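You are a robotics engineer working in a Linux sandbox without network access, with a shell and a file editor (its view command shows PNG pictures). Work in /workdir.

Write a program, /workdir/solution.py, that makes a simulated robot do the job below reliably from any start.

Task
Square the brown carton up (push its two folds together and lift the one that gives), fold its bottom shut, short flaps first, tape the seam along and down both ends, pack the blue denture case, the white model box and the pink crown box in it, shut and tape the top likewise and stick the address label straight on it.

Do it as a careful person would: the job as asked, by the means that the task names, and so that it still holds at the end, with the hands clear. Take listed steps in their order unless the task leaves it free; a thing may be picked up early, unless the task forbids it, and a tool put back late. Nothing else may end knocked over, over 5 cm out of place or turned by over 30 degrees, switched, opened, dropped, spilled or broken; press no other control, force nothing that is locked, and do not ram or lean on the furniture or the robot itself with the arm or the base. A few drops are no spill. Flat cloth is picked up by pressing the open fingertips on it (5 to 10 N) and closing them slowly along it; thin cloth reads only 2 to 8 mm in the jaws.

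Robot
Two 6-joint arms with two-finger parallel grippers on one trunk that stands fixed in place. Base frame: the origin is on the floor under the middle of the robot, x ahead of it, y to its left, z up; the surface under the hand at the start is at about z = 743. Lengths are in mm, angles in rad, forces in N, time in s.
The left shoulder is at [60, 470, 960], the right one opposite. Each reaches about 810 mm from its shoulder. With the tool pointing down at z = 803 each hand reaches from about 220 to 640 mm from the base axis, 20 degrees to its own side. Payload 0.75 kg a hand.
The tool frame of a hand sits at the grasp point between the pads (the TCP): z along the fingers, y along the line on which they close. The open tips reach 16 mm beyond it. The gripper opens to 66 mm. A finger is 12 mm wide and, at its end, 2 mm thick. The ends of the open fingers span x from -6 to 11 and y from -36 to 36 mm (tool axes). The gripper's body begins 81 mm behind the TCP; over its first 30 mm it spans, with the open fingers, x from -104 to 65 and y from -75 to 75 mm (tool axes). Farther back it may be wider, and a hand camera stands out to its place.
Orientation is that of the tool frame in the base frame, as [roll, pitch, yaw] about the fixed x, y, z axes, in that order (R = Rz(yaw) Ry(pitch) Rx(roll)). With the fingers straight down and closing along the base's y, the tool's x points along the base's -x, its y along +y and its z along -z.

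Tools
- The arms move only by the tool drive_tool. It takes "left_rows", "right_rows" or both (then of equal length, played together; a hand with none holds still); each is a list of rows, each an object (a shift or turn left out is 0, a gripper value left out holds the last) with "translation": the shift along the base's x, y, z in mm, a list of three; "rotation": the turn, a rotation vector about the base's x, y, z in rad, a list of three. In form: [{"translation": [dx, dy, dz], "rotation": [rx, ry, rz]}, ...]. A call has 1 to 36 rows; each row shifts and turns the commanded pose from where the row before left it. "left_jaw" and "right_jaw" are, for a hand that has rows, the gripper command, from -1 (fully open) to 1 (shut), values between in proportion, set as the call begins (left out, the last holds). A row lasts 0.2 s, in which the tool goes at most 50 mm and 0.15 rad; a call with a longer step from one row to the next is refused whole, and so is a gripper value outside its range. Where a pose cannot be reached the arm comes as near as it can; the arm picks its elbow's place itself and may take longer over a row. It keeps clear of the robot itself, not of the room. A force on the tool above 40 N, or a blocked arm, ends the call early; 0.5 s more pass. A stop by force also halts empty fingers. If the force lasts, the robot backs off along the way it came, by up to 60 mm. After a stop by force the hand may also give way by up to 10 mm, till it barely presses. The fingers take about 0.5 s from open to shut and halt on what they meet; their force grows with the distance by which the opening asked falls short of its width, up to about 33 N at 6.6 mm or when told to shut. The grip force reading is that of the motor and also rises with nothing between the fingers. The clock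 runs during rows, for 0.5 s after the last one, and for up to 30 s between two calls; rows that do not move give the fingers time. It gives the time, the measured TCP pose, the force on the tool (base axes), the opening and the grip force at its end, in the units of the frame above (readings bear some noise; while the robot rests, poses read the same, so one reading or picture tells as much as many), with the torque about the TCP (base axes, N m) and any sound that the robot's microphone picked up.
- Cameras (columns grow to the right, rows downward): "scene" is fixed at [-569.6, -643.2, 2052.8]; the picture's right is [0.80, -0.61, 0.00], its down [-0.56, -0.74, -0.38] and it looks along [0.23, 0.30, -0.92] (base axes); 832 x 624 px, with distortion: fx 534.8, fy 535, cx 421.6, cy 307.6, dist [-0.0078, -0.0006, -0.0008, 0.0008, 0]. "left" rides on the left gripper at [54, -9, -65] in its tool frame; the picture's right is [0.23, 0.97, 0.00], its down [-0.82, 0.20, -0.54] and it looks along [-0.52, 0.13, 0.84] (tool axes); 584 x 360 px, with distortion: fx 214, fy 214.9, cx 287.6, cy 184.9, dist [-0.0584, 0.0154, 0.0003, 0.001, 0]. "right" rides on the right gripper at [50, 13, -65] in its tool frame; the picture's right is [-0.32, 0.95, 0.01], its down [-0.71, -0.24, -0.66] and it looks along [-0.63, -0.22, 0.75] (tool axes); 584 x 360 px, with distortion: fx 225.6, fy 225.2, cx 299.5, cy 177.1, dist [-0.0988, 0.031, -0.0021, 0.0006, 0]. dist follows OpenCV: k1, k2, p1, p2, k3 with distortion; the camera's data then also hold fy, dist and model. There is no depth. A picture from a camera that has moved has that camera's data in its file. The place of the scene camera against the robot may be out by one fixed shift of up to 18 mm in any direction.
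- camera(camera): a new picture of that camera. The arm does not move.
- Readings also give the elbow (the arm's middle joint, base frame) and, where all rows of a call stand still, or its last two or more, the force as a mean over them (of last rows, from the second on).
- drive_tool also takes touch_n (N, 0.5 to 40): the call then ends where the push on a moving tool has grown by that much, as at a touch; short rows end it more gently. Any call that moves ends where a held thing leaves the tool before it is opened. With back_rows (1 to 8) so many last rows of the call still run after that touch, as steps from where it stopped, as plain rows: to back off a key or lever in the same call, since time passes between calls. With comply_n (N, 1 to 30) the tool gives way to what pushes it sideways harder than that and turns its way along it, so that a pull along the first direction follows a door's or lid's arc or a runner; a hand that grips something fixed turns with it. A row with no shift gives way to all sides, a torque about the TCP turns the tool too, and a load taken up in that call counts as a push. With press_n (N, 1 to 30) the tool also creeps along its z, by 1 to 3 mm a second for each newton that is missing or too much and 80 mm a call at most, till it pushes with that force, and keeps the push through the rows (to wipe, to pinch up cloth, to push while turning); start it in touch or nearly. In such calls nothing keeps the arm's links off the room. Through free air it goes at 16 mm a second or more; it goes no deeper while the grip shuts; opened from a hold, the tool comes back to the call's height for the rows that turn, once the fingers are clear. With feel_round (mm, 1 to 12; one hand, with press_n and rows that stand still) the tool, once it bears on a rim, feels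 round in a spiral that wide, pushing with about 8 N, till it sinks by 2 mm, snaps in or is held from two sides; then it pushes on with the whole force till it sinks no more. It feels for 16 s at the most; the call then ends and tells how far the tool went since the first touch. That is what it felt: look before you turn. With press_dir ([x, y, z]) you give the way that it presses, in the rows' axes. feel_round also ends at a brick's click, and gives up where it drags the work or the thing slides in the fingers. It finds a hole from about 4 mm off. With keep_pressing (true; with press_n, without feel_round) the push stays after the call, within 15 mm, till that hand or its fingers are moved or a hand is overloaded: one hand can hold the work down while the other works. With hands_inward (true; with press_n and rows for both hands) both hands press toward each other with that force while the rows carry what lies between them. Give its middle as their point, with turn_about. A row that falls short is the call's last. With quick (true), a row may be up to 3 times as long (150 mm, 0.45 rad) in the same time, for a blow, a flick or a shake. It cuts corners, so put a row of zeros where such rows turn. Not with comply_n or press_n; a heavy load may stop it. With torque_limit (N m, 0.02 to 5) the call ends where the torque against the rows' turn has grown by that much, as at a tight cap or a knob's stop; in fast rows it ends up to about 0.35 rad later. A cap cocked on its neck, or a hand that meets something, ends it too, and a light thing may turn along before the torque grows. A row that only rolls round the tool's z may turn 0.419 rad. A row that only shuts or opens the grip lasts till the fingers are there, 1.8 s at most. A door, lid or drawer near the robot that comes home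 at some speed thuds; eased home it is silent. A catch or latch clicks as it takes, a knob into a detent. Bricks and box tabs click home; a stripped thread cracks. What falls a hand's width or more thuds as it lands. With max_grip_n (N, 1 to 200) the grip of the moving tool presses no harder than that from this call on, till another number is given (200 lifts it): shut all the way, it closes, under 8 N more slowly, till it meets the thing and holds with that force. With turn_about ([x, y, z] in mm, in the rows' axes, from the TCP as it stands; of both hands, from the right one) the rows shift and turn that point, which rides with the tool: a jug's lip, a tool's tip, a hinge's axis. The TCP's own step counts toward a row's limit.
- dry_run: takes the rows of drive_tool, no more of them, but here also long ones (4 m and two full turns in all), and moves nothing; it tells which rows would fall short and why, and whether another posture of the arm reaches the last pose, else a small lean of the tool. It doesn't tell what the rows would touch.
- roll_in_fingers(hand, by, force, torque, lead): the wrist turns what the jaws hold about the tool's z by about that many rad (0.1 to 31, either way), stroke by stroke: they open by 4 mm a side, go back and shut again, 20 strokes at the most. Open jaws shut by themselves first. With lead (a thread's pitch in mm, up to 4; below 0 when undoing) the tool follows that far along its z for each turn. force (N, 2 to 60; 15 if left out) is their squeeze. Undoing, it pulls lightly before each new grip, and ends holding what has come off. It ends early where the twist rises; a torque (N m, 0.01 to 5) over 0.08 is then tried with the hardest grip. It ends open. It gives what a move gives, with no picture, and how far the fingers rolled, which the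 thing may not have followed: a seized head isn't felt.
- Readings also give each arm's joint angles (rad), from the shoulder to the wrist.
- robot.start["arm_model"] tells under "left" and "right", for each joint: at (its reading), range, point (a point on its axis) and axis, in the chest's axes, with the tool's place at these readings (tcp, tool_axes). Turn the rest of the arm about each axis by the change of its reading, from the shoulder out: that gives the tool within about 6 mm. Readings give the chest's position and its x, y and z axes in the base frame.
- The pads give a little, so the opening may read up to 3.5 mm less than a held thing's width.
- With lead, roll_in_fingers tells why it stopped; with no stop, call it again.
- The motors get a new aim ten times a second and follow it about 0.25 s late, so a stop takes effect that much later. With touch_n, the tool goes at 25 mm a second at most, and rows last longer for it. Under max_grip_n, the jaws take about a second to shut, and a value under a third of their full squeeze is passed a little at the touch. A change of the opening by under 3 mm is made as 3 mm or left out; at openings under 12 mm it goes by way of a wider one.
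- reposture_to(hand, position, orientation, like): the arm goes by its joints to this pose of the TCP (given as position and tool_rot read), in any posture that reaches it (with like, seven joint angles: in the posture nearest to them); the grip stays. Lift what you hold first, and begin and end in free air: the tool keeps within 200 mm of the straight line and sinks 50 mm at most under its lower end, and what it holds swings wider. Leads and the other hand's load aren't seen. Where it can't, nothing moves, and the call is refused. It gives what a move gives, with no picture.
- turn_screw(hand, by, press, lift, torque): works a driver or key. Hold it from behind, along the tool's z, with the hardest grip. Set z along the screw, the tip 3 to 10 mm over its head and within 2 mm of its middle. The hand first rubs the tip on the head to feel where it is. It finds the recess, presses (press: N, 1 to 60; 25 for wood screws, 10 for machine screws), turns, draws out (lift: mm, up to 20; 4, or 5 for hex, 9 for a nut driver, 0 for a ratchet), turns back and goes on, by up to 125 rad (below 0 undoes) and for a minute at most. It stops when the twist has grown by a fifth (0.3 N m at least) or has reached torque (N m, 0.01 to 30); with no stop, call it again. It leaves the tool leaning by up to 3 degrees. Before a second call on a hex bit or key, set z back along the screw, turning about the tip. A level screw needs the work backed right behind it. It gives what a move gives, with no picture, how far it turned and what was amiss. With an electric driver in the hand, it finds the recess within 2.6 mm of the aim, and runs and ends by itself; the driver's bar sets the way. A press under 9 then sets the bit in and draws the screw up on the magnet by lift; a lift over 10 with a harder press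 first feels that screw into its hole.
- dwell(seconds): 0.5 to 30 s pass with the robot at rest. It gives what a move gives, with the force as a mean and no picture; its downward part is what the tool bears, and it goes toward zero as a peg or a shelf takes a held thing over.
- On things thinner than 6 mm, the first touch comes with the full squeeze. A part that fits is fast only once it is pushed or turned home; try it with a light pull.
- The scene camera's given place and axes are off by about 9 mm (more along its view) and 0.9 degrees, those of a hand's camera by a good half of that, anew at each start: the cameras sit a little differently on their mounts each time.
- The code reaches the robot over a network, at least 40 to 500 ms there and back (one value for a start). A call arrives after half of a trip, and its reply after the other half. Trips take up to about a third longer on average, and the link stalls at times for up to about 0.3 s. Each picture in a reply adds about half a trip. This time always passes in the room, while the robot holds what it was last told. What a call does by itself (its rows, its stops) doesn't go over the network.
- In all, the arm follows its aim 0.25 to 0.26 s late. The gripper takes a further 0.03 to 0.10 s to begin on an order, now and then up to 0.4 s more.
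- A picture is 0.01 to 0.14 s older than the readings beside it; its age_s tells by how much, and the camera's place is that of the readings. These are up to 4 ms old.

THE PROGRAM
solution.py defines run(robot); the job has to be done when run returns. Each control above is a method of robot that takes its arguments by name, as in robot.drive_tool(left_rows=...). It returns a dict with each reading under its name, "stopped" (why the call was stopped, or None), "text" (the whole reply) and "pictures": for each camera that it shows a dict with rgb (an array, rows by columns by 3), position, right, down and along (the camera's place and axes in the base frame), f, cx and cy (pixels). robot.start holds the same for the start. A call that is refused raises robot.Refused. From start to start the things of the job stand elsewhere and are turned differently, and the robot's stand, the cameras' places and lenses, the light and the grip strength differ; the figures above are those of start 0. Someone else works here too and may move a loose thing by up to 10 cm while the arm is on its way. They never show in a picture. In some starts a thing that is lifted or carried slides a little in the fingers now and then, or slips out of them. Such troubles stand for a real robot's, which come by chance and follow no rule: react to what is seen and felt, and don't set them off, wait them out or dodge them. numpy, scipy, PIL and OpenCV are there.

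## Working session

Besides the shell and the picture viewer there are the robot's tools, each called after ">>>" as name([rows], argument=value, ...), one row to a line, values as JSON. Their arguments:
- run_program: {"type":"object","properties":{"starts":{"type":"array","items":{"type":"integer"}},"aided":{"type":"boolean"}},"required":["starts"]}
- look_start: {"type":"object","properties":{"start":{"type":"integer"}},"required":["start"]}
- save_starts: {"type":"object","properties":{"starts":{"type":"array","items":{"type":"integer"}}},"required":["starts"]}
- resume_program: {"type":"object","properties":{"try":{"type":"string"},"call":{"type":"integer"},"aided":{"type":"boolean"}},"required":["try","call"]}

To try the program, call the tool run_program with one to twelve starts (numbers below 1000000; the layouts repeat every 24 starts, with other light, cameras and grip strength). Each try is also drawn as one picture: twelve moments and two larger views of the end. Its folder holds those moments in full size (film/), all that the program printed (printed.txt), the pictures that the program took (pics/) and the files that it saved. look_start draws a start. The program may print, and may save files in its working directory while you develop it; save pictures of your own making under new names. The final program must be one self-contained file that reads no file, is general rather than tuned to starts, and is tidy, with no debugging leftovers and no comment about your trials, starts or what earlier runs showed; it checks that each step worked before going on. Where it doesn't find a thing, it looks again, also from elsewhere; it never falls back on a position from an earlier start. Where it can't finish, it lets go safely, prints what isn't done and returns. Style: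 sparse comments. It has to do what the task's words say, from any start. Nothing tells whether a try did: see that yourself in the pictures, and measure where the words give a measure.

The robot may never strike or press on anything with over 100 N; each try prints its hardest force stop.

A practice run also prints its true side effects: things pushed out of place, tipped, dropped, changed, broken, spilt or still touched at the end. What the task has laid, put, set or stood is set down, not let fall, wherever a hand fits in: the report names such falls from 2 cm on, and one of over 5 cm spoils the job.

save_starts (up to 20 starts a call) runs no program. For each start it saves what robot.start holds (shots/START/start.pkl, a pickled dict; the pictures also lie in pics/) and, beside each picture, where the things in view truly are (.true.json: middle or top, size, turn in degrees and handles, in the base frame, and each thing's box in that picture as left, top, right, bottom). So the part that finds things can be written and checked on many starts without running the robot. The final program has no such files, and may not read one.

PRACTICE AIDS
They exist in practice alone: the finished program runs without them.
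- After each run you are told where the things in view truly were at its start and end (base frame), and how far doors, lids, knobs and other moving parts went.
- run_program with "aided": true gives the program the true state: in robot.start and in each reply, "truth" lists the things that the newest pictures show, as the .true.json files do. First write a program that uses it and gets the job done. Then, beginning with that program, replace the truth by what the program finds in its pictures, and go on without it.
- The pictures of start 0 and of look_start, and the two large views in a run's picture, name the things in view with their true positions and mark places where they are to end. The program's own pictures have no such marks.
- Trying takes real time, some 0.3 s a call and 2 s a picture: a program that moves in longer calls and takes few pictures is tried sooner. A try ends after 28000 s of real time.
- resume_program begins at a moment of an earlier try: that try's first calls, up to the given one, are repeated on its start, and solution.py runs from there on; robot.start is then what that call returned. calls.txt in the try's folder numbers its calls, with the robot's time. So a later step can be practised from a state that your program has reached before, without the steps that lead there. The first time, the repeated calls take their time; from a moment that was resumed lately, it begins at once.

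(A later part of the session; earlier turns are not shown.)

```bash
cd /workdir; grep -n "trace(" solution.py; cat src/j_tape.py; for s in 296 301 295; do echo $s; ls runs/114_start$s/pics | grep png | sort -n | sed 's/_left.png/l/;s/_right.png/r/' | awk '{n=$0+0; if (n>270) printf "%s ", $0}' | cut -c1-1300; echo; done
```

```text
760:    return points[(np.bincount(point, norm(miss, axis=1) < 1) >= 3) & (np.trace(doubt, axis1=1, axis2=2) < 60)]

# ---------------------------------------------------------------- taping

def gun_arc(gun, angle, tilt, slip=-3, sunk=-4):
    """The hand that holds the lying gun up by its handle while its nose stays on the table."""
    drawn = np.clip(norm((gun.p - SHOULDER * (1, -1, 1))[:2]) - 560, 0, 140) * min(angle / 36, 1)
    return gun @ Pose(vec(10 - drawn, 36, -28) + ry(angle) @ vec(slip - 246, 0, 28 + sunk), pointing(tilt)).ahead(-13)


def gun_pose(rim, x, z, nose):
    """The gun with its roller at x and z in the plane of the seam, its nose swung from down toward the right end."""
    return rim @ Pose((x, 0, z), ry(90 - nose) @ rx(-90))


def tent_pose(rim, z):
    tilt = np.interp(norm((rim @ (-72, 0, 0) - SHOULDER)[:2]), (630, 720), (36, 54))
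    return rim @ tip_at((-72, 0, z + 2), inward(-1, tilt), 8)


def rest_pose(rim, z=0):
    return rim @ tip_at((-15, -57, z + 2), inward(-1, 55, 55), 8)


def tape_votes(view, rim, along):
    """Positive where the seam looks warmer in colour than the card beside it, zero where it is out of sight."""
    down = np.maximum(abs(along) - 104, 0)
    path = np.column_stack([np.clip(along, -104, 104), 0 * along, -down])
    normals = np.where(down[:, None] > 0, np.sign(along)[:, None] * EX, UP) @ rim.R.T
    facing = np.maximum((unit(view.pose.p - rim @ path) * normals).sum(1), 0)
    tone, seen = view.pick(view.tone, rim @ (path + vec(-12, -6, 6, 12, -44, -36, 36, 44)[:, None, None] * EY))
    warmth = np.ma.array(tone[..., 1:].sum(-1), mask=~seen)
    return seen[:4].all(0) * facing ** 2 * (warmth[:4].mean(0) - warmth[4:].mean(0) - 0.2).filled(0)


RAISING = (5, 15, 49), (5, 10, 25), (0, 0, 0), (-5, -15, -35), (25, 35, 55), (-25, -30, -35)  # the tilts of the hand
SHOWN = 60, 85, -20
DRIFT = 5  # pressing on an end wall swings the gun sideways in the fingers
ASIDE = 0, 10, -10, 19, -19
RUNNING = 'rip, rip'
STROKES = {-1: ((-120, -44, -2), (-138, 20, -25), (30, 10, -30), SHOWN),
           1: ((22, 10, -30), SHOWN, (128, 10, -86), (114, -26, -88), (225, -20, -74))}


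class Taping(Bench):
    def taping_ways(self, rim, x=HeldGun.x, stops=STROKES[-1] + STROKES[1][2:]):
        grip = HeldGun.grip(x)
        return [{self.left: [tent_pose(rim, 60), tent_pose(rim, 0)], self.right: [gun_pose(rim, *stop) @ grip for stop in stops]},
                {self.left: [rest_pose(rim, 60), rest_pose(rim)]}]

    def gun_room(self, rim):
        """How far the hand that takes the gun stays from the carton."""
        hand = gun_arc(self.gun.level(self.gun.x), 0, 5)
        return clearance(carried(hand, PALM), [Block(rim.raised(-50), (LENGTH + 8, WIDTH + 8, 200))])

    def carry_gun(self, play=0):
        grips = [self.held.grip(changed(self.held.x, 3, self.held.x[3] + d)) for d in {-play, 0, play}]
        self.right.load = np.vstack([carried(grip.inv(), self.held.bulk) for grip in grips])

    def tip_gun(self):
        """Rolls a gun that stands on edge over by its handle, and shifts it to where there is most room."""
        right, gun = self.right, self.gun
        foot = Pose(changed(gun.pose(gun.x) @ gun.handle, 2, self.floor), rz(gun.x[3]))
        ground = lambda shift: foot @ (rim_points(90, 55) + (160, shift, 0))
        shift, _ = choose((0, 20, -20, 40, -40), (lambda s: self.elbow_room(ground(s), gun.name).min() - 10,
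                                                  lambda s: self.table_room(ground(s)).min()))

        def rolling(side, tilt, roll):
            arc = [foot @ Pose((0, shift * a / 55, 25 + a / 2), rx(side * a) @ pointing(tilt, 0, roll)) for a in range(0, 56, 11)]
            return [arc[0].raised(130), arc[0].raised(45)] + arc + [arc[-1].ahead(-45), arc[-1].ahead(-45).raised(60)]

        way, _ = choose((rolling(side, tilt, roll) for tilt in (10, 25, 0) for roll in (0, 180) for side in (1, -1)),
                        lambda way: self.margin({right: way}, gun.name, 'table', gap=56))
        trace('tip', shift, round(_))
        self.reach({right: way}, 56)
        for pose in way[1:3]:
            self.move({right: pose}, 14)
            self.settle(right)
        self.jaws({right: 0}, 4, max_grip_n=200)
        self.move({right: way[3:-2]}, 10, 0.08, hold=1)
        self.jaws({right: OPEN})
        self.move({right: way[-2:]}, 12)

    def find_gun(self):
        for _ in range(3):
            self.search(self.gun)
            if abs(cosd(self.gun.x[4])) > 0.7:
                return
            self.attempt(self.tip_gun)
        raise Failed('the tape gun does not lie flat')

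    def raising_way(self, swivel, tilts):
        gun = self.gun
        nose, roll = Pose(gun.pose(gun.x).p), Pose(R=rz(180 * (gun.x[4] > 90)))
        place = lambda angle: nose @ Pose(R=rz(np.interp(angle, (10, 70), (0, swivel)))) @ nose.inv() @ gun.level(gun.x)
        arc = [gun_arc(place(a), a, np.interp(a, (0, 40, 90), tilts)) @ roll for a in range(0, 91, 10)]
        return [arc[0].raised(110), arc[0].raised(45)] + arc + [arc[-1].raised(60)]

    def take_gun(self):
        """Stands the gun on its nose and lifts it by the end of its handle."""
        right, gun = self.right, self.gun
        trace('gun room', round(self.gun_room(self.carton.rim)))
        self.held = HeldGun(right)
        (swivel, tilts), _ = choose(itertools.product((0, 30, -30, 60, -60, 90, -90), RAISING), lambda option: right.plan(
            self.raising_way(*option), self.around(gun.name, 'table') if option[0] else (), 46)[0], 0)
        trace('raise', swivel, tilts, round(_))
        self.reach({right: self.raising_way(swivel, tilts)}, 46)
        for above in (45, 26):
            self.move({right: self.raising_way(swivel, tilts)[2].raised(above)})
            self.confirm(gun, right)
        way = self.raising_way(swivel, tilts)
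        for pose in (way[2].raised(26), way[2]):
            self.move({right: pose}, 10)
            self.settle(right)
        self.jaws({right: 0}, 4, max_grip_n=200)
        if not 15 < right.width < 30:
            self.jaws({right: 50})
            raise Failed('the fingers have missed the tape gun')
        del self.things[gun.name]
        right.least_width, gun.tumbled = 15, True
        for right.weight, part in ((3, way[3:7]), (0, way[7:-1]), (4.5, way[-1:])):
            self.move({right: part}, 18, hold=1)
        self.carry_gun(12 + abs(49 - tilts[-1] * cosd(gun.x[4])))
        self.station(self.left, y=350)

    def present_gun(self):
        """Holds the gun upright over the carton, or as near to it as the arm reaches. Returns the rim moved under it."""
        right, rim, grip = self.right, self.carton.rim, self.held.grip(self.held.x)
        shown = lambda place: gun_pose(place, *SHOWN) @ grip
        place, _ = choose((rim @ Pose((d, -d, 0)) for d in range(0, 121, 15)), lambda place: right.plan([shown(place)])[0])
        if norm(shown(place).p - right.goal.p) < 260 and shown(place).angle_to(right.goal) < 0.9:
            self.guide(place, [SHOWN], step=25)
        else:
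            self.go(right, right.plan([shown(place)] + self.taping_ways(rim)[0][right])[1][0])
        return place

    def swing_gun(self, least, most):
        """Tilts the hand until the gun's weight has swung it into that range against the friction of the fingers."""
        right, friction, way, inset = self.right, 17, 0, min((most - least) / 2, 6)
        self.measure_gun()
        for _ in range(6):
            if least <= self.held.x[3] <= most:
                break
            short = np.clip(self.held.x[3], least + inset, most - inset) - self.held.x[3]
            friction, way = friction + np.clip(short * way, -4, 8), np.sign(short)
            pivot = Pose(right.goal.ahead(-120 if way > 0 else -HAND).p, self.carton.rim.R)
            tilted = pivot @ Pose(R=rx(short + friction * way)) @ pivot.inv() @ right.goal
            self.move({right: tilted.raised(30 * (way < 0))}, spin=0.06, hold=3)
            self.measure_gun()

    def swing_range(self, end):
        """The arm reaches further with more swing, but the fingers hold the gun more firmly with less."""
        reach = lambda swing: self.right.plan(
            self.taping_ways(self.carton.rim, changed(HeldGun.x, 3, swing), STROKES[end])[0][self.right])[0]
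        least, _ = choose(range(119 - 7 * end, 147, 2), reach, 5)
        trace('range', end, least, round(_))
        return least, max(least + 7, 138)

    def lay_gun(self):
        """Sets the gun down on its nose, too slanted to stand, and lowers its handle."""
        right, place, (slip, _, sunk, swing) = self.right, self.gun.pose(self.gun_home), self.held.x[:4]

        def lowering(steeper, last):
            tilts = last, swing + steeper - 62, swing + steeper - 70
            arc = [gun_arc(place, a, np.interp(a, (0, 60, 70), tilts), slip, sunk) for a in range(70, -1, -5)]
            return [Pose(arc[0].p + place.R @ vec(-60, 0, 65), place.R @ pointing(swing - 86)), arc[0].raised(55)] + arc

        def suits(way):
            margin, track = right.plan(way[1:], self.around(), 46)
            return min(margin, 100 * (1.9 - abs(track[0][3])), right.plan(way[:1])[0] + 5)

        right.load = NO_LOAD
        way, _ = choose((lowering(steeper, last) for steeper in (0, 8, 16) for last in (40, 50, 30, 58, 20, 10, 0)), suits, 15)
        trace('lay', round(_), [round(deg(np.arccos(-p.R[2, 2]))) for p in (way[0], way[2], way[-1])])
        self.carry_gun(12)
        self.go(right, min(right.ik(way[0]), key=lambda q: abs(q[3])))
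        self.carry_gun()
        self.reach({right: way[1:]})
        self.settle(right, within=3)
        for right.weight, part, step in ((3, way[2:3], 8), (1, way[3:7], 14), (1, way[7:], 18)):
            if norm(right.lag) > 22:
                raise Failed('the tape gun does not lie down')
            self.move({right: part}, step, hold=1)
        right.unload()
        self.jaws({right: 46})
        self.lift(50, right)
        self.put(self.gun, self.gun_home)
        self.gun.tumbled = False

    def measure_gun(self):
        """Shows the gun to the left hand's camera."""
        place, views = self.present_gun(), []
        for attempt in range(3):
            views += self.look(place @ (40, 0, 135), [self.left], 370, attempt, (24, 16, 34))
            if attempt:
                x, share = self.held.find(views)
                trace('held', x.round(), round(share, 2), true_grip(self))
                if share > SURE:
                    self.held.x = x
                    self.carry_gun()
                    self.present_gun()
                    return
        raise Failed('the tape gun is not to be seen in the hand')

    def guide(self, rim, stops, push=(0, 0), step=8, pry=None, hold=0):
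        """Takes the roller through the stops. Returns what was heard."""
        if pry is not None:
            self.held.x[4] = pry
        grip, self.heard = self.held.grip(self.held.x), ''
        way = filled([self.right.goal @ grip.inv()] + [gun_pose(rim, *stop) for stop in stops], 500, 0.08)
        self.move({self.right: [gun @ grip for gun in way[1:]]}, step, hold=hold,
                  pushes={self.right: rim.R @ vec(push[0], 0, push[1])})
        return self.heard

    def stroke(self, rim, start, *stops):
        """Rolls along the top, and again to either side until tape is heard to come off all the way. Returns that line."""
        right, taken = self.right, None
        for y, force in zip(ASIDE, (8, 9, 10, 12, 12)):
            line = rim @ Pose(EY * y)
            self.guide(line, [changed(start, 1, 26)], step=14)
            self.settle(right, within=2)
            heard = self.guide(line, [start], (0, -force), 6, hold=4)
            if right.lag[2] > 8 and start[0] < 0:  # the roller has gone over the edge
                rim = rim @ Pose(8 * EX)
            elif 'rip' in heard:
                taken = line
                if self.guide(line, stops, (1, -force - 1), 6).endswith(RUNNING):
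                    break
            trace('stroke again')
            self.move({right: right.goal.raised(25)}, 10, pushes={right: NONE})
        return taken

    def climb(self, rim):
        """Rolls up the left end in the same way, and lifts the roller over the edge. Returns the line that it kept to."""
        for y in ASIDE:
            line = rim @ Pose(EY * y)
            self.guide(line, [(-132, -43, -6)], pry=min(self.held.x[4], 1))
            self.settle(self.right, within=2)
            if 'rip' in self.guide(line, [(-114, -43, -5)], (5, 0), 6, 9.5, 4):
                line = line @ Pose(EY * DRIFT * 1.6)
                if self.guide(line, [(-114, -5, -14)], (5, 0), 5, 11, 1).endswith(RUNNING):
                    break
            trace('climb again')
        else:
            line = rim
        self.guide(line, [(-124, 0, -16), (-114, 24, -16)], step=12, pry=1)
        return line

    def hold_flaps(self):
        left, rim = self.left, self.carton.rim
        self.reach({left: [tent_pose(rim, 75).ahead(-30), tent_pose(rim, 0)]}, OPEN)
        self.move({left: tent_pose(rim, 55)})
        self.settle(left)
        self.move({left: tent_pose(rim, 18)}, 6, pushes={left: -8 * UP})
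        self.move({left: tent_pose(rim, 0)}, 6, pushes={left: -14 * UP}, gaps={left: 36}, hold=2)

    def hold_edge(self):
        left, rim = self.left, self.carton.rim
        self.reach({left: [rest_pose(rim, 30).ahead(-40), rest_pose(rim)]}, 14)
        self.move({left: rest_pose(rim, 16)})
        self.settle(left, within=2)
        self.move({left: rest_pose(rim)}, 5, pushes={left: -14 * UP}, hold=1)

    def let_go(self):
        self.move({self.left: [self.left.goal.raised(25), self.left.goal.raised(50).ahead(-50)]}, 12, pushes={self.left: NONE})

    def tape_right(self):
        """Tapes from the middle of the seam over the right end and down."""
        rim = self.carton.rim
        beside = lambda x, z: [(x, z, max(self.floor + 58 - rim.p[2] - z, 0) / 4.1 - 82)]  # keeps the hand above low things
        self.hold_flaps()
        if line := self.stroke(rim, (22, 12, -30), (50, 12, -18), (114, 12, -18)):
            self.guide(line, [(132, 16, -35), (132, 6, -82)], step=14, pry=-3)
            line = line @ Pose(-EY * DRIFT)
            for z in (-24, -42, -60):
                self.guide(line, beside(128, z))
                self.settle(self.right, within=2)
                self.guide(line, beside(114, z), (-5, 0), 6, -6, 3)
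                trace('wall', z, round(self.right.lag @ rim.R[:, 0]), self.heard)
                if self.right.lag @ rim.R[:, 0] < 3 or z == -60:
                    break
                self.guide(line, beside(128, z), pry=-3)
            self.guide(line, beside(114, max(z - 34, -76, self.floor + 38 - rim.p[2])), (-6, 0), 4, hold=1)
            self.guide(rim, [(150, -45, -76), (225, -35, -68), (215, 70, -30)], step=14)
        self.let_go()

    def tape_left(self):
        """Tapes up the left end and along the seam."""
        rim = self.carton.rim
        self.hold_edge()
        self.guide(rim, [(-100, 50, -28), (-138, 20, -25), (-138, -10, -15)], step=25)
        self.stroke(self.climb(rim @ Pose(EY * DRIFT)), (-83, 12, -16), (56, 12, -16))
        self.guide(rim, [(60, 60, -30), (180, 70, -30)], step=20)
        self.let_go()

    def bare_spots(self):
        """The places along the seam and down the ends, from the middle, that show no tape."""
        self.carton.taped = True
        self.put(self.carton, changed(self.carton.x, range(5, 9), 90))
        views, rim = self.locate_carton(), self.carton.rim
        along = np.array([s for s in range(-144, 145, 4) if not 96 < abs(s) < 112])
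        for attempt, away in ((2, 300), (0, 370), (1, 370)):
            for arm in self.free_arms():
                views += self.look(rim @ (-104 * arm.side, 0, -25), [arm], away, attempt, (40, 48, 32))
            votes = sum(tape_votes(view, rim, along) for view in views)
            if votes.all() or len(self.right.load):
                break
            trace('unseen', along[votes == 0])
        self.carton.taped = (votes[abs(along) < 100] > 0).mean() > 0.28
        return along[votes <= 0]

    def tape_ends(self, ends):
        if not len(self.right.load):
            self.take_gun()
        for end in ends:
            self.swing_gun(*self.swing_range(end))
            self.locate_carton()
            (self.tape_right if end > 0 else self.tape_left)()
            if not self.carton.taped:
                self.bare_spots()
            if not self.carton.taped:
                raise Failed('the tape does not take')

    def put_gun_away(self):
        for step in 3 * [lambda: self.swing_gun(130, 158), self.lay_gun]:
            if len(self.right.load):
                self.attempt(step)

    def return_gun(self, tries=4):
        """Puts a gun that has fallen back in its place."""
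        if not self.gun.tumbled or norm(wrap(self.gun.x - self.gun_home, 360)) < 30:
            return
        if not tries:
            print('The tape gun is not back in its place.')
            return
        if self.attempt(self.take_gun):
            self.put_gun_away()
        if len(self.right.load):
            raise Failed('the tape gun does not lie down')
        self.attempt(self.find_gun)
        self.return_gun(tries - 1)

    def tape(self):
        ends = [1, -1]
        for attempt in range(7):
            if self.attempt(lambda: self.tape_ends(ends)) or attempt % 2 and len(self.right.load):
                self.put_gun_away()
            if not len(self.right.load):
                self.attempt(self.find_gun)
                bare = self.bare_spots()
                trace('bare', bare)
                if not (ends := [end for end in (1, -1) if (end * (bare - 30) > 0).any()]):
                    break
        else:
            raise Failed('the tape does not cover the seam')
        self.return_gun()
296
271l 272r 303l 304r 323l 324r 329r 332r 350l 353l 357l 360l 383l 386l 389l 393l 396l 403l 406l 410l 413l 437l 441l 450r 453r 458l 459r 463l 466r 469r 472r 476r 479r 492l 495l 499l 502l 523l 526l 541r 544r 548l 549r 552l 555r 581l 582r 586l 587r 613l 614r 618l 619r 624l 625r 630l 634l 650l 653l 659l 660r 665l 671l 694l 697l 702l 703r 709r 714r 733r 736r 754l 755r 779l 780r 812l 813r 829l 830r 834r 837r 854l 857l 861l 864l 883l 886l 889l 893l 896l 902l 905l 909l 912l 937l 940l 954r 957r 961l 962r 965l 968r 973l 976l 980l 988r 991r 998r 1001r 1025l 1026r 1031l 1032r 

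301
291l 292r 311l 312r 317r 320r 337l 340l 344l 347l 368l 371l 374l 378l 382l 388l 391l 398l 401l 407l 410l 417l 420l 426l 429l 436l 439l 443l 446l 488l 491l 504r 507r 512l 513r 516l 519r 523r 526r 536r 539r 544l 545r 548l 551r 555r 558r 570r 574r 578l 579r 582l 585r 589r 592r 602r 605r 610l 611r 614l 617r 621r 624r 636r 639r 643l 644r 648l 651r 655r 658r 671r 674r 678l 679r 682l 685r 690r 693r 708r 711r 715l 716r 719l 722r 

295
294l 295r 308l 309r 343l 344r 369l 370r 375l 376r 395l 396r 432l 433r 450l 451r 456r 461r 464r 467r 471l 472r 475l 479r 483r 486r 503l 507l 513l 516l 522l 525l 532l 535l 541l 544l 548l 551l 574l 577l 580l 584l 587l 593l 596l 603l 606l 612l 615l 621l 624l 631l 634l 640l 643l 647l 650l 673l 676l 682l 686l 692l 695l 701l 704l 717r 720r 723r 726l 729l 732l 735l 738r 741r 744r 747r 751r 754r 758l 759r 762l 765r 790l 791r 795l 796r 823l 824r 828l 829r 833l 834r 839r 843r 865r 869r 876l 882l 897l 900l 904l 905r 910r 914r 931r 934r 941l 947l 963l 966l 971l 972r 977r 980r 995r 998r 1020l 1021r 1045l 1046r 1084l 1085r 1101l 1102r 1105r 1108r 1112r 1115r 1133l 1136l 1142l 1145l 1151l 1154l 1160l 1163l 1169l 1172l 1176l 1179l 1200l 1203l 1206l 1210l 1213l 1217l 1220l 1241l 1244l 1250l 1253l 1259l 1262l 1268l 1271l 1283r 1286r 1289r 1292l 1295l 1299l 1302l 1305r 1308r 1311r 1314r 1317r 1320r 1324l 1325r 1328l 1331r 1335l 1338l 1342l 1354r 1357r 1364r 1368r 1393l 1394r 1398l 1399r 
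```

```bash
cd /workdir && cat src/j_tape.py
```

```text
# ---------------------------------------------------------------- taping

def gun_arc(gun, angle, tilt, slip=-3, sunk=-4):
    """The hand that holds the lying gun up by its handle while its nose stays on the table."""
    drawn = np.clip(norm((gun.p - SHOULDER * (1, -1, 1))[:2]) - 560, 0, 140) * min(angle / 36, 1)
    return gun @ Pose(vec(10 - drawn, 36, -28) + ry(angle) @ vec(slip - 246, 0, 28 + sunk), pointing(tilt)).ahead(-13)


def gun_pose(rim, x, z, nose):
    """The gun with its roller at x and z in the plane of the seam, its nose swung from down toward the right end."""
    return rim @ Pose((x, 0, z), ry(90 - nose) @ rx(-90))


def tent_pose(rim, z):
    tilt = np.interp(norm((rim @ (-72, 0, 0) - SHOULDER)[:2]), (630, 720), (36, 54))
    return rim @ tip_at((-72, 0, z + 2), inward(-1, tilt), 8)


def rest_pose(rim, z=0):
    return rim @ tip_at((-15, -57, z + 2), inward(-1, 55, 55), 8)


def tape_votes(view, rim, along):
    """Positive where the seam looks warmer in colour than the card beside it, zero where it is out of sight."""
    down = np.maximum(abs(along) - 104, 0)
    path = np.column_stack([np.clip(along, -104, 104), 0 * along, -down])
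    normals = np.where(down[:, None] > 0, np.sign(along)[:, None] * EX, UP) @ rim.R.T
    facing = np.maximum((unit(view.pose.p - rim @ path) * normals).sum(1), 0)
    tone, seen = view.pick(view.tone, rim @ (path + vec(-12, -6, 6, 12, -44, -36, 36, 44)[:, None, None] * EY))
    warmth = np.ma.array(tone[..., 1:].sum(-1), mask=~seen)
    return seen[:4].all(0) * facing ** 2 * (warmth[:4].mean(0) - warmth[4:].mean(0) - 0.2).filled(0)


RAISING = (5, 15, 49), (5, 10, 25), (0, 0, 0), (-5, -15, -35), (25, 35, 55), (-25, -30, -35)  # the tilts of the hand
SHOWN = 60, 85, -20
DRIFT = 5  # pressing on an end wall swings the gun sideways in the fingers
ASIDE = 0, 10, -10, 19, -19
RUNNING = 'rip, rip'
STROKES = {-1: ((-120, -44, -2), (-138, 20, -25), (30, 10, -30), SHOWN),
           1: ((22, 10, -30), SHOWN, (128, 10, -86), (114, -26, -88), (225, -20, -74))}


class Taping(Bench):
    def taping_ways(self, rim, x=HeldGun.x, stops=STROKES[-1] + STROKES[1][2:]):
        grip = HeldGun.grip(x)
        return [{self.left: [tent_pose(rim, 60), tent_pose(rim, 0)], self.right: [gun_pose(rim, *stop) @ grip for stop in stops]},
                {self.left: [rest_pose(rim, 60), rest_pose(rim)]}]

    def gun_room(self, rim):
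        """How far the hand that takes the gun stays from the carton."""
        hand = gun_arc(self.gun.level(self.gun.x), 0, 5)
        return clearance(carried(hand, PALM), [Block(rim.raised(-50), (LENGTH + 8, WIDTH + 8, 200))])

    def carry_gun(self, play=0):
        grips = [self.held.grip(changed(self.held.x, 3, self.held.x[3] + d)) for d in {-play, 0, play}]
        self.right.load = np.vstack([carried(grip.inv(), self.held.bulk) for grip in grips])

    def tip_gun(self):
        """Rolls a gun that stands on edge over by its handle, and shifts it to where there is most room."""
        right, gun = self.right, self.gun
        foot = Pose(changed(gun.pose(gun.x) @ gun.handle, 2, self.floor), rz(gun.x[3]))
        ground = lambda shift: foot @ (rim_points(90, 55) + (160, shift, 0))
        shift, _ = choose((0, 20, -20, 40, -40), (lambda s: self.elbow_room(ground(s), gun.name).min() - 10,
                                                  lambda s: self.table_room(ground(s)).min()))

        def rolling(side, tilt, roll):
            arc = [foot @ Pose((0, shift * a / 55, 25 + a / 2), rx(side * a) @ pointing(tilt, 0, roll)) for a in range(0, 56, 11)]
            return [arc[0].raised(130), arc[0].raised(45)] + arc + [arc[-1].ahead(-45), arc[-1].ahead(-45).raised(60)]

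        way, _ = choose((rolling(side, tilt, roll) for tilt in (10, 25, 0) for roll in (0, 180) for side in (1, -1)),
                        lambda way: self.margin({right: way}, gun.name, 'table', gap=56))
        trace('tip', shift, round(_))
        self.reach({right: way}, 56)
        for pose in way[1:3]:
            self.move({right: pose}, 14)
            self.settle(right)
        self.jaws({right: 0}, 4, max_grip_n=200)
        self.move({right: way[3:-2]}, 10, 0.08, hold=1)
        self.jaws({right: OPEN})
        self.move({right: way[-2:]}, 12)

    def find_gun(self):
        for _ in range(3):
            self.search(self.gun)
            if abs(cosd(self.gun.x[4])) > 0.7:
                return
            self.attempt(self.tip_gun)
        raise Failed('the tape gun does not lie flat')

    def raising_way(self, swivel, tilts):
        gun = self.gun
        nose, roll = Pose(gun.pose(gun.x).p), Pose(R=rz(180 * (gun.x[4] > 90)))
        place = lambda angle: nose @ Pose(R=rz(np.interp(angle, (10, 70), (0, swivel)))) @ nose.inv() @ gun.level(gun.x)
        arc = [gun_arc(place(a), a, np.interp(a, (0, 40, 90), tilts)) @ roll for a in range(0, 91, 10)]
        return [arc[0].raised(110), arc[0].raised(45)] + arc + [arc[-1].raised(60)]

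    def take_gun(self):
        """Stands the gun on its nose and lifts it by the end of its handle."""
        right, gun = self.right, self.gun
        trace('gun room', round(self.gun_room(self.carton.rim)))
        self.held = HeldGun(right)
        (swivel, tilts), _ = choose(itertools.product((0, 30, -30, 60, -60, 90, -90), RAISING), lambda option: right.plan(
            self.raising_way(*option), self.around(gun.name, 'table') if option[0] else (), 46)[0], 0)
        trace('raise', swivel, tilts, round(_))
        self.reach({right: self.raising_way(swivel, tilts)}, 46)
        for above in (45, 26):
            self.move({right: self.raising_way(swivel, tilts)[2].raised(above)})
            self.confirm(gun, right)
        way = self.raising_way(swivel, tilts)
        for pose in (way[2].raised(26), way[2]):
            self.move({right: pose}, 10)
            self.settle(right)
        self.jaws({right: 0}, 4, max_grip_n=200)
        if not 15 < right.width < 30:
            self.jaws({right: 50})
            raise Failed('the fingers have missed the tape gun')
        del self.things[gun.name]
        right.least_width, gun.tumbled = 15, True
        for right.weight, part in ((3, way[3:7]), (0, way[7:-1]), (4.5, way[-1:])):
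            self.move({right: part}, 18, hold=1)
        self.carry_gun(12 + abs(49 - tilts[-1] * cosd(gun.x[4])))
        self.station(self.left, y=350)

    def present_gun(self):
        """Holds the gun upright over the carton, or as near to it as the arm reaches. Returns the rim moved under it."""
        right, rim, grip = self.right, self.carton.rim, self.held.grip(self.held.x)
        shown = lambda place: gun_pose(place, *SHOWN) @ grip
        place, _ = choose((rim @ Pose((d, -d, 0)) for d in range(0, 121, 15)), lambda place: right.plan([shown(place)])[0])
        if norm(shown(place).p - right.goal.p) < 260 and shown(place).angle_to(right.goal) < 0.9:
            self.guide(place, [SHOWN], step=25)
        else:
            self.go(right, right.plan([shown(place)] + self.taping_ways(rim)[0][right])[1][0])
        return place

    def swing_gun(self, least, most):
        """Tilts the hand until the gun's weight has swung it into that range against the friction of the fingers."""
        right, friction, way, inset = self.right, 17, 0, min((most - least) / 2, 6)
        self.measure_gun()
        for _ in range(6):
            if least <= self.held.x[3] <= most:
                break
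            short = np.clip(self.held.x[3], least + inset, most - inset) - self.held.x[3]
            friction, way = friction + np.clip(short * way, -4, 8), np.sign(short)
            pivot = Pose(right.goal.ahead(-120 if way > 0 else -HAND).p, self.carton.rim.R)
            tilted = pivot @ Pose(R=rx(short + friction * way)) @ pivot.inv() @ right.goal
            self.move({right: tilted.raised(30 * (way < 0))}, spin=0.06, hold=3)
            self.measure_gun()

    def swing_range(self, end):
        """The arm reaches further with more swing, but the fingers hold the gun more firmly with less."""
        reach = lambda swing: self.right.plan(
            self.taping_ways(self.carton.rim, changed(HeldGun.x, 3, swing), STROKES[end])[0][self.right])[0]
        least, _ = choose(range(119 - 7 * end, 147, 2), reach, 5)
        trace('range', end, least, round(_))
        return least, max(least + 7, 138)

    def lay_gun(self):
        """Sets the gun down on its nose, too slanted to stand, and lowers its handle."""
        right, place, (slip, _, sunk, swing) = self.right, self.gun.pose(self.gun_home), self.held.x[:4]

        def lowering(steeper, last):
            tilts = last, swing + steeper - 62, swing + steeper - 70
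            arc = [gun_arc(place, a, np.interp(a, (0, 60, 70), tilts), slip, sunk) for a in range(70, -1, -5)]
            return [Pose(arc[0].p + place.R @ vec(-60, 0, 65), place.R @ pointing(swing - 86)), arc[0].raised(55)] + arc

        def suits(way):
            margin, track = right.plan(way[1:], self.around(), 46)
            return min(margin, 100 * (1.9 - abs(track[0][3])), right.plan(way[:1])[0] + 5)

        right.load = NO_LOAD
        way, _ = choose((lowering(steeper, last) for steeper in (0, 8, 16) for last in (40, 50, 30, 58, 20, 10, 0)), suits, 15)
        trace('lay', round(_), [round(deg(np.arccos(-p.R[2, 2]))) for p in (way[0], way[2], way[-1])])
        self.carry_gun(12)
        self.go(right, min(right.ik(way[0]), key=lambda q: abs(q[3])))
        self.carry_gun()
        self.reach({right: way[1:]})
        self.settle(right, within=3)
        for right.weight, part, step in ((3, way[2:3], 8), (1, way[3:7], 14), (1, way[7:], 18)):
            if norm(right.lag) > 22:
                raise Failed('the tape gun does not lie down')
            self.move({right: part}, step, hold=1)
        right.unload()
        self.jaws({right: 46})
        self.lift(50, right)
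        self.put(self.gun, self.gun_home)
        self.gun.tumbled = False

    def measure_gun(self):
        """Shows the gun to the left hand's camera."""
        place, views = self.present_gun(), []
        for attempt in range(3):
            views += self.look(place @ (40, 0, 135), [self.left], 370, attempt, (24, 16, 34))
            if attempt:
                x, share = self.held.find(views)
                trace('held', x.round(), round(share, 2), true_grip(self))
                if share > SURE:
                    self.held.x = x
                    self.carry_gun()
                    self.present_gun()
                    return
        raise Failed('the tape gun is not to be seen in the hand')

    def guide(self, rim, stops, push=(0, 0), step=8, pry=None, hold=0):
        """Takes the roller through the stops. Returns what was heard."""
        if pry is not None:
            self.held.x[4] = pry
        grip, self.heard = self.held.grip(self.held.x), ''
        way = filled([self.right.goal @ grip.inv()] + [gun_pose(rim, *stop) for stop in stops], 500, 0.08)
        self.move({self.right: [gun @ grip for gun in way[1:]]}, step, hold=hold,
                  pushes={self.right: rim.R @ vec(push[0], 0, push[1])})
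        return self.heard

    def stroke(self, rim, start, *stops):
        """Rolls along the top, and again to either side until tape is heard to come off all the way. Returns that line."""
        right, taken = self.right, None
        for y, force in zip(ASIDE, (8, 9, 10, 12, 12)):
            line = rim @ Pose(EY * y)
            self.guide(line, [changed(start, 1, 26)], step=14)
            self.settle(right, within=2)
            heard = self.guide(line, [start], (0, -force), 6, hold=4)
            if right.lag[2] > 8 and start[0] < 0:  # the roller has gone over the edge
                rim = rim @ Pose(8 * EX)
            elif 'rip' in heard:
                taken = line
                if self.guide(line, stops, (1, -force - 1), 6).endswith(RUNNING):
                    break
            trace('stroke again')
            self.move({right: right.goal.raised(25)}, 10, pushes={right: NONE})
        return taken

    def climb(self, rim):
        """Rolls up the left end in the same way, and lifts the roller over the edge. Returns the line that it kept to."""
        for y in ASIDE:
            line = rim @ Pose(EY * y)
            self.guide(line, [(-132, -43, -6)], pry=min(self.held.x[4], 1))
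            self.settle(self.right, within=2)
            if 'rip' in self.guide(line, [(-114, -43, -5)], (5, 0), 6, 9.5, 4):
                line = line @ Pose(EY * DRIFT * 1.6)
                if self.guide(line, [(-114, -5, -14)], (5, 0), 5, 11, 1).endswith(RUNNING):
                    break
            trace('climb again')
        else:
            line = rim
        self.guide(line, [(-124, 0, -16), (-114, 24, -16)], step=12, pry=1)
        return line

    def hold_flaps(self):
        left, rim = self.left, self.carton.rim
        self.reach({left: [tent_pose(rim, 75).ahead(-30), tent_pose(rim, 0)]}, OPEN)
        self.move({left: tent_pose(rim, 55)})
        self.settle(left)
        self.move({left: tent_pose(rim, 18)}, 6, pushes={left: -8 * UP})
        self.move({left: tent_pose(rim, 0)}, 6, pushes={left: -14 * UP}, gaps={left: 36}, hold=2)

    def hold_edge(self):
        left, rim = self.left, self.carton.rim
        self.reach({left: [rest_pose(rim, 30).ahead(-40), rest_pose(rim)]}, 14)
        self.move({left: rest_pose(rim, 16)})
        self.settle(left, within=2)
        self.move({left: rest_pose(rim)}, 5, pushes={left: -14 * UP}, hold=1)

    def let_go(self):
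        self.move({self.left: [self.left.goal.raised(25), self.left.goal.raised(50).ahead(-50)]}, 12, pushes={self.left: NONE})

    def tape_right(self):
        """Tapes from the middle of the seam over the right end and down."""
        rim = self.carton.rim
        beside = lambda x, z: [(x, z, max(self.floor + 58 - rim.p[2] - z, 0) / 4.1 - 82)]  # keeps the hand above low things
        self.hold_flaps()
        if line := self.stroke(rim, (22, 12, -30), (50, 12, -18), (114, 12, -18)):
            self.guide(line, [(132, 16, -35), (132, 6, -82)], step=14, pry=-3)
            line = line @ Pose(-EY * DRIFT)
            for z in (-24, -42, -60):
                self.guide(line, beside(128, z))
                self.settle(self.right, within=2)
                self.guide(line, beside(114, z), (-5, 0), 6, -6, 3)
                trace('wall', z, round(self.right.lag @ rim.R[:, 0]), self.heard)
                if self.right.lag @ rim.R[:, 0] < 3 or z == -60:
                    break
                self.guide(line, beside(128, z), pry=-3)
            self.guide(line, beside(114, max(z - 34, -76, self.floor + 38 - rim.p[2])), (-6, 0), 4, hold=1)
            self.guide(rim, [(150, -45, -76), (225, -35, -68), (215, 70, -30)], step=14)
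        self.let_go()

    def tape_left(self):
        """Tapes up the left end and along the seam."""
        rim = self.carton.rim
        self.hold_edge()
        self.guide(rim, [(-100, 50, -28), (-138, 20, -25), (-138, -10, -15)], step=25)
        self.stroke(self.climb(rim @ Pose(EY * DRIFT)), (-83, 12, -16), (56, 12, -16))
        self.guide(rim, [(60, 60, -30), (180, 70, -30)], step=20)
        self.let_go()

    def bare_spots(self):
        """The places along the seam and down the ends, from the middle, that show no tape."""
        self.carton.taped = True
        self.put(self.carton, changed(self.carton.x, range(5, 9), 90))
        views, rim = self.locate_carton(), self.carton.rim
        along = np.array([s for s in range(-144, 145, 4) if not 96 < abs(s) < 112])
        for attempt, away in ((2, 300), (0, 370), (1, 370)):
            for arm in self.free_arms():
                views += self.look(rim @ (-104 * arm.side, 0, -25), [arm], away, attempt, (40, 48, 32))
            votes = sum(tape_votes(view, rim, along) for view in views)
            if votes.all() or len(self.right.load):
                break
            trace('unseen', along[votes == 0])
        self.carton.taped = (votes[abs(along) < 100] > 0).mean() > 0.28
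        return along[votes <= 0]

    def tape_ends(self, ends):
        if not len(self.right.load):
            self.take_gun()
        for end in ends:
            self.swing_gun(*self.swing_range(end))
            self.locate_carton()
            (self.tape_right if end > 0 else self.tape_left)()
            if not self.carton.taped:
                self.bare_spots()
            if not self.carton.taped:
                raise Failed('the tape does not take')

    def put_gun_away(self):
        for step in 3 * [lambda: self.swing_gun(130, 158), self.lay_gun]:
            if len(self.right.load):
                self.attempt(step)

    def return_gun(self, tries=4):
        """Puts a gun that has fallen back in its place."""
        if not self.gun.tumbled or norm(wrap(self.gun.x - self.gun_home, 360)) < 30:
            return
        if not tries:
            print('The tape gun is not back in its place.')
            return
        if self.attempt(self.take_gun):
            self.put_gun_away()
        if len(self.right.load):
            raise Failed('the tape gun does not lie down')
        self.attempt(self.find_gun)
        self.return_gun(tries - 1)

    def tape(self):
        ends = [1, -1]
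        for attempt in range(7):
            if self.attempt(lambda: self.tape_ends(ends)) or attempt % 2 and len(self.right.load):
                self.put_gun_away()
            if not len(self.right.load):
                self.attempt(self.find_gun)
                bare = self.bare_spots()
                trace('bare', bare)
                if not (ends := [end for end in (1, -1) if (end * (bare - 30) > 0).any()]):
                    break
        else:
            raise Failed('the tape does not cover the seam')
        self.return_gun()
```

```bash
cd /workdir && ls -d */114* runs/114* tries/114* 2>/dev/null; cat sh.py; cat p2c.py; cat go.sh; cat mk.sh
```

```text
runs/114_start294
runs/114_start294
runs/114_start295
runs/114_start295
runs/114_start296
runs/114_start296
runs/114_start297
runs/114_start297
runs/114_start298
runs/114_start298
runs/114_start299
runs/114_start299
runs/114_start300
runs/114_start300
runs/114_start301
runs/114_start301
runs/114_start302
runs/114_start302
runs/114_start303
runs/114_start303
runs/114_start304
runs/114_start304
runs/114_start305
runs/114_start305
# sh.py cols RUN_startS pic... -> v/a.png
import sys,cv2,numpy as np
cols=int(sys.argv[1]); d=None; ims=[]
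for a in sys.argv[2:]:
    if '_start' in a: d=a; continue
    im=cv2.resize(cv2.imread(f'runs/{d}/pics/{a}.png'),(584,360)); cv2.putText(im,d[-3:]+' '+a,(4,16),0,.5,(0,255,0),1); ims.append(im)
while len(ims)%cols: ims.append(0*ims[0])
cv2.imwrite('v/a.png',np.vstack([np.hstack(ims[i:i+cols]) for i in range(0,len(ims),cols)]))
# p2c.py RUN_startS from to : calls between two picture numbers
import sys,glob
d='runs/'+sys.argv[1]
P=sorted(int(f.split('/')[-1].split('_')[0]) for f in glob.glob(d+'/pics/*.png'))[3:]
C=[l.split() for l in open(d+'/calls.txt')]
cams=[int(c[0]) for c in C if c[3]=='camera']; m=dict(zip(P,cams))
for i in range(m[int(sys.argv[2])]-1,m[int(sys.argv[3])]): print(C[i][0],C[i][3],'%.1f'%(float(C[i][1])-float(C[i-1][1])),end='; ')
print()
#!/bin/sh
# go.sh 'steps' [state] : builds a dev solution
cd /workdir; ( [ -f exp/more.py ] && cat exp/more.py; echo "def run(robot): dev(robot,'''$1''','$2')" ) > exp/r.py; ./mk.sh r
#!/bin/sh
# mk.sh [exp]: builds solution.py from src/[a-y]_*.py (final: trace lines stripped; else + dev harness and an experiment)
cd /workdir
if [ -n "$1" ]; then cat src/[a-y]_*.py src/z_dev.py exp/$1.py > solution.py
else python3 - <<'P'
import glob,re
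s='\n\n\n'.join(open(f).read().strip('\n') for f in sorted(glob.glob('src/[a-y]_*.py')))+'\n'
open('solution.py','w').write(re.sub(r'(?m)^ *trace\(.*\n','',s))
P
fi
python3 -m py_compile solution.py
```

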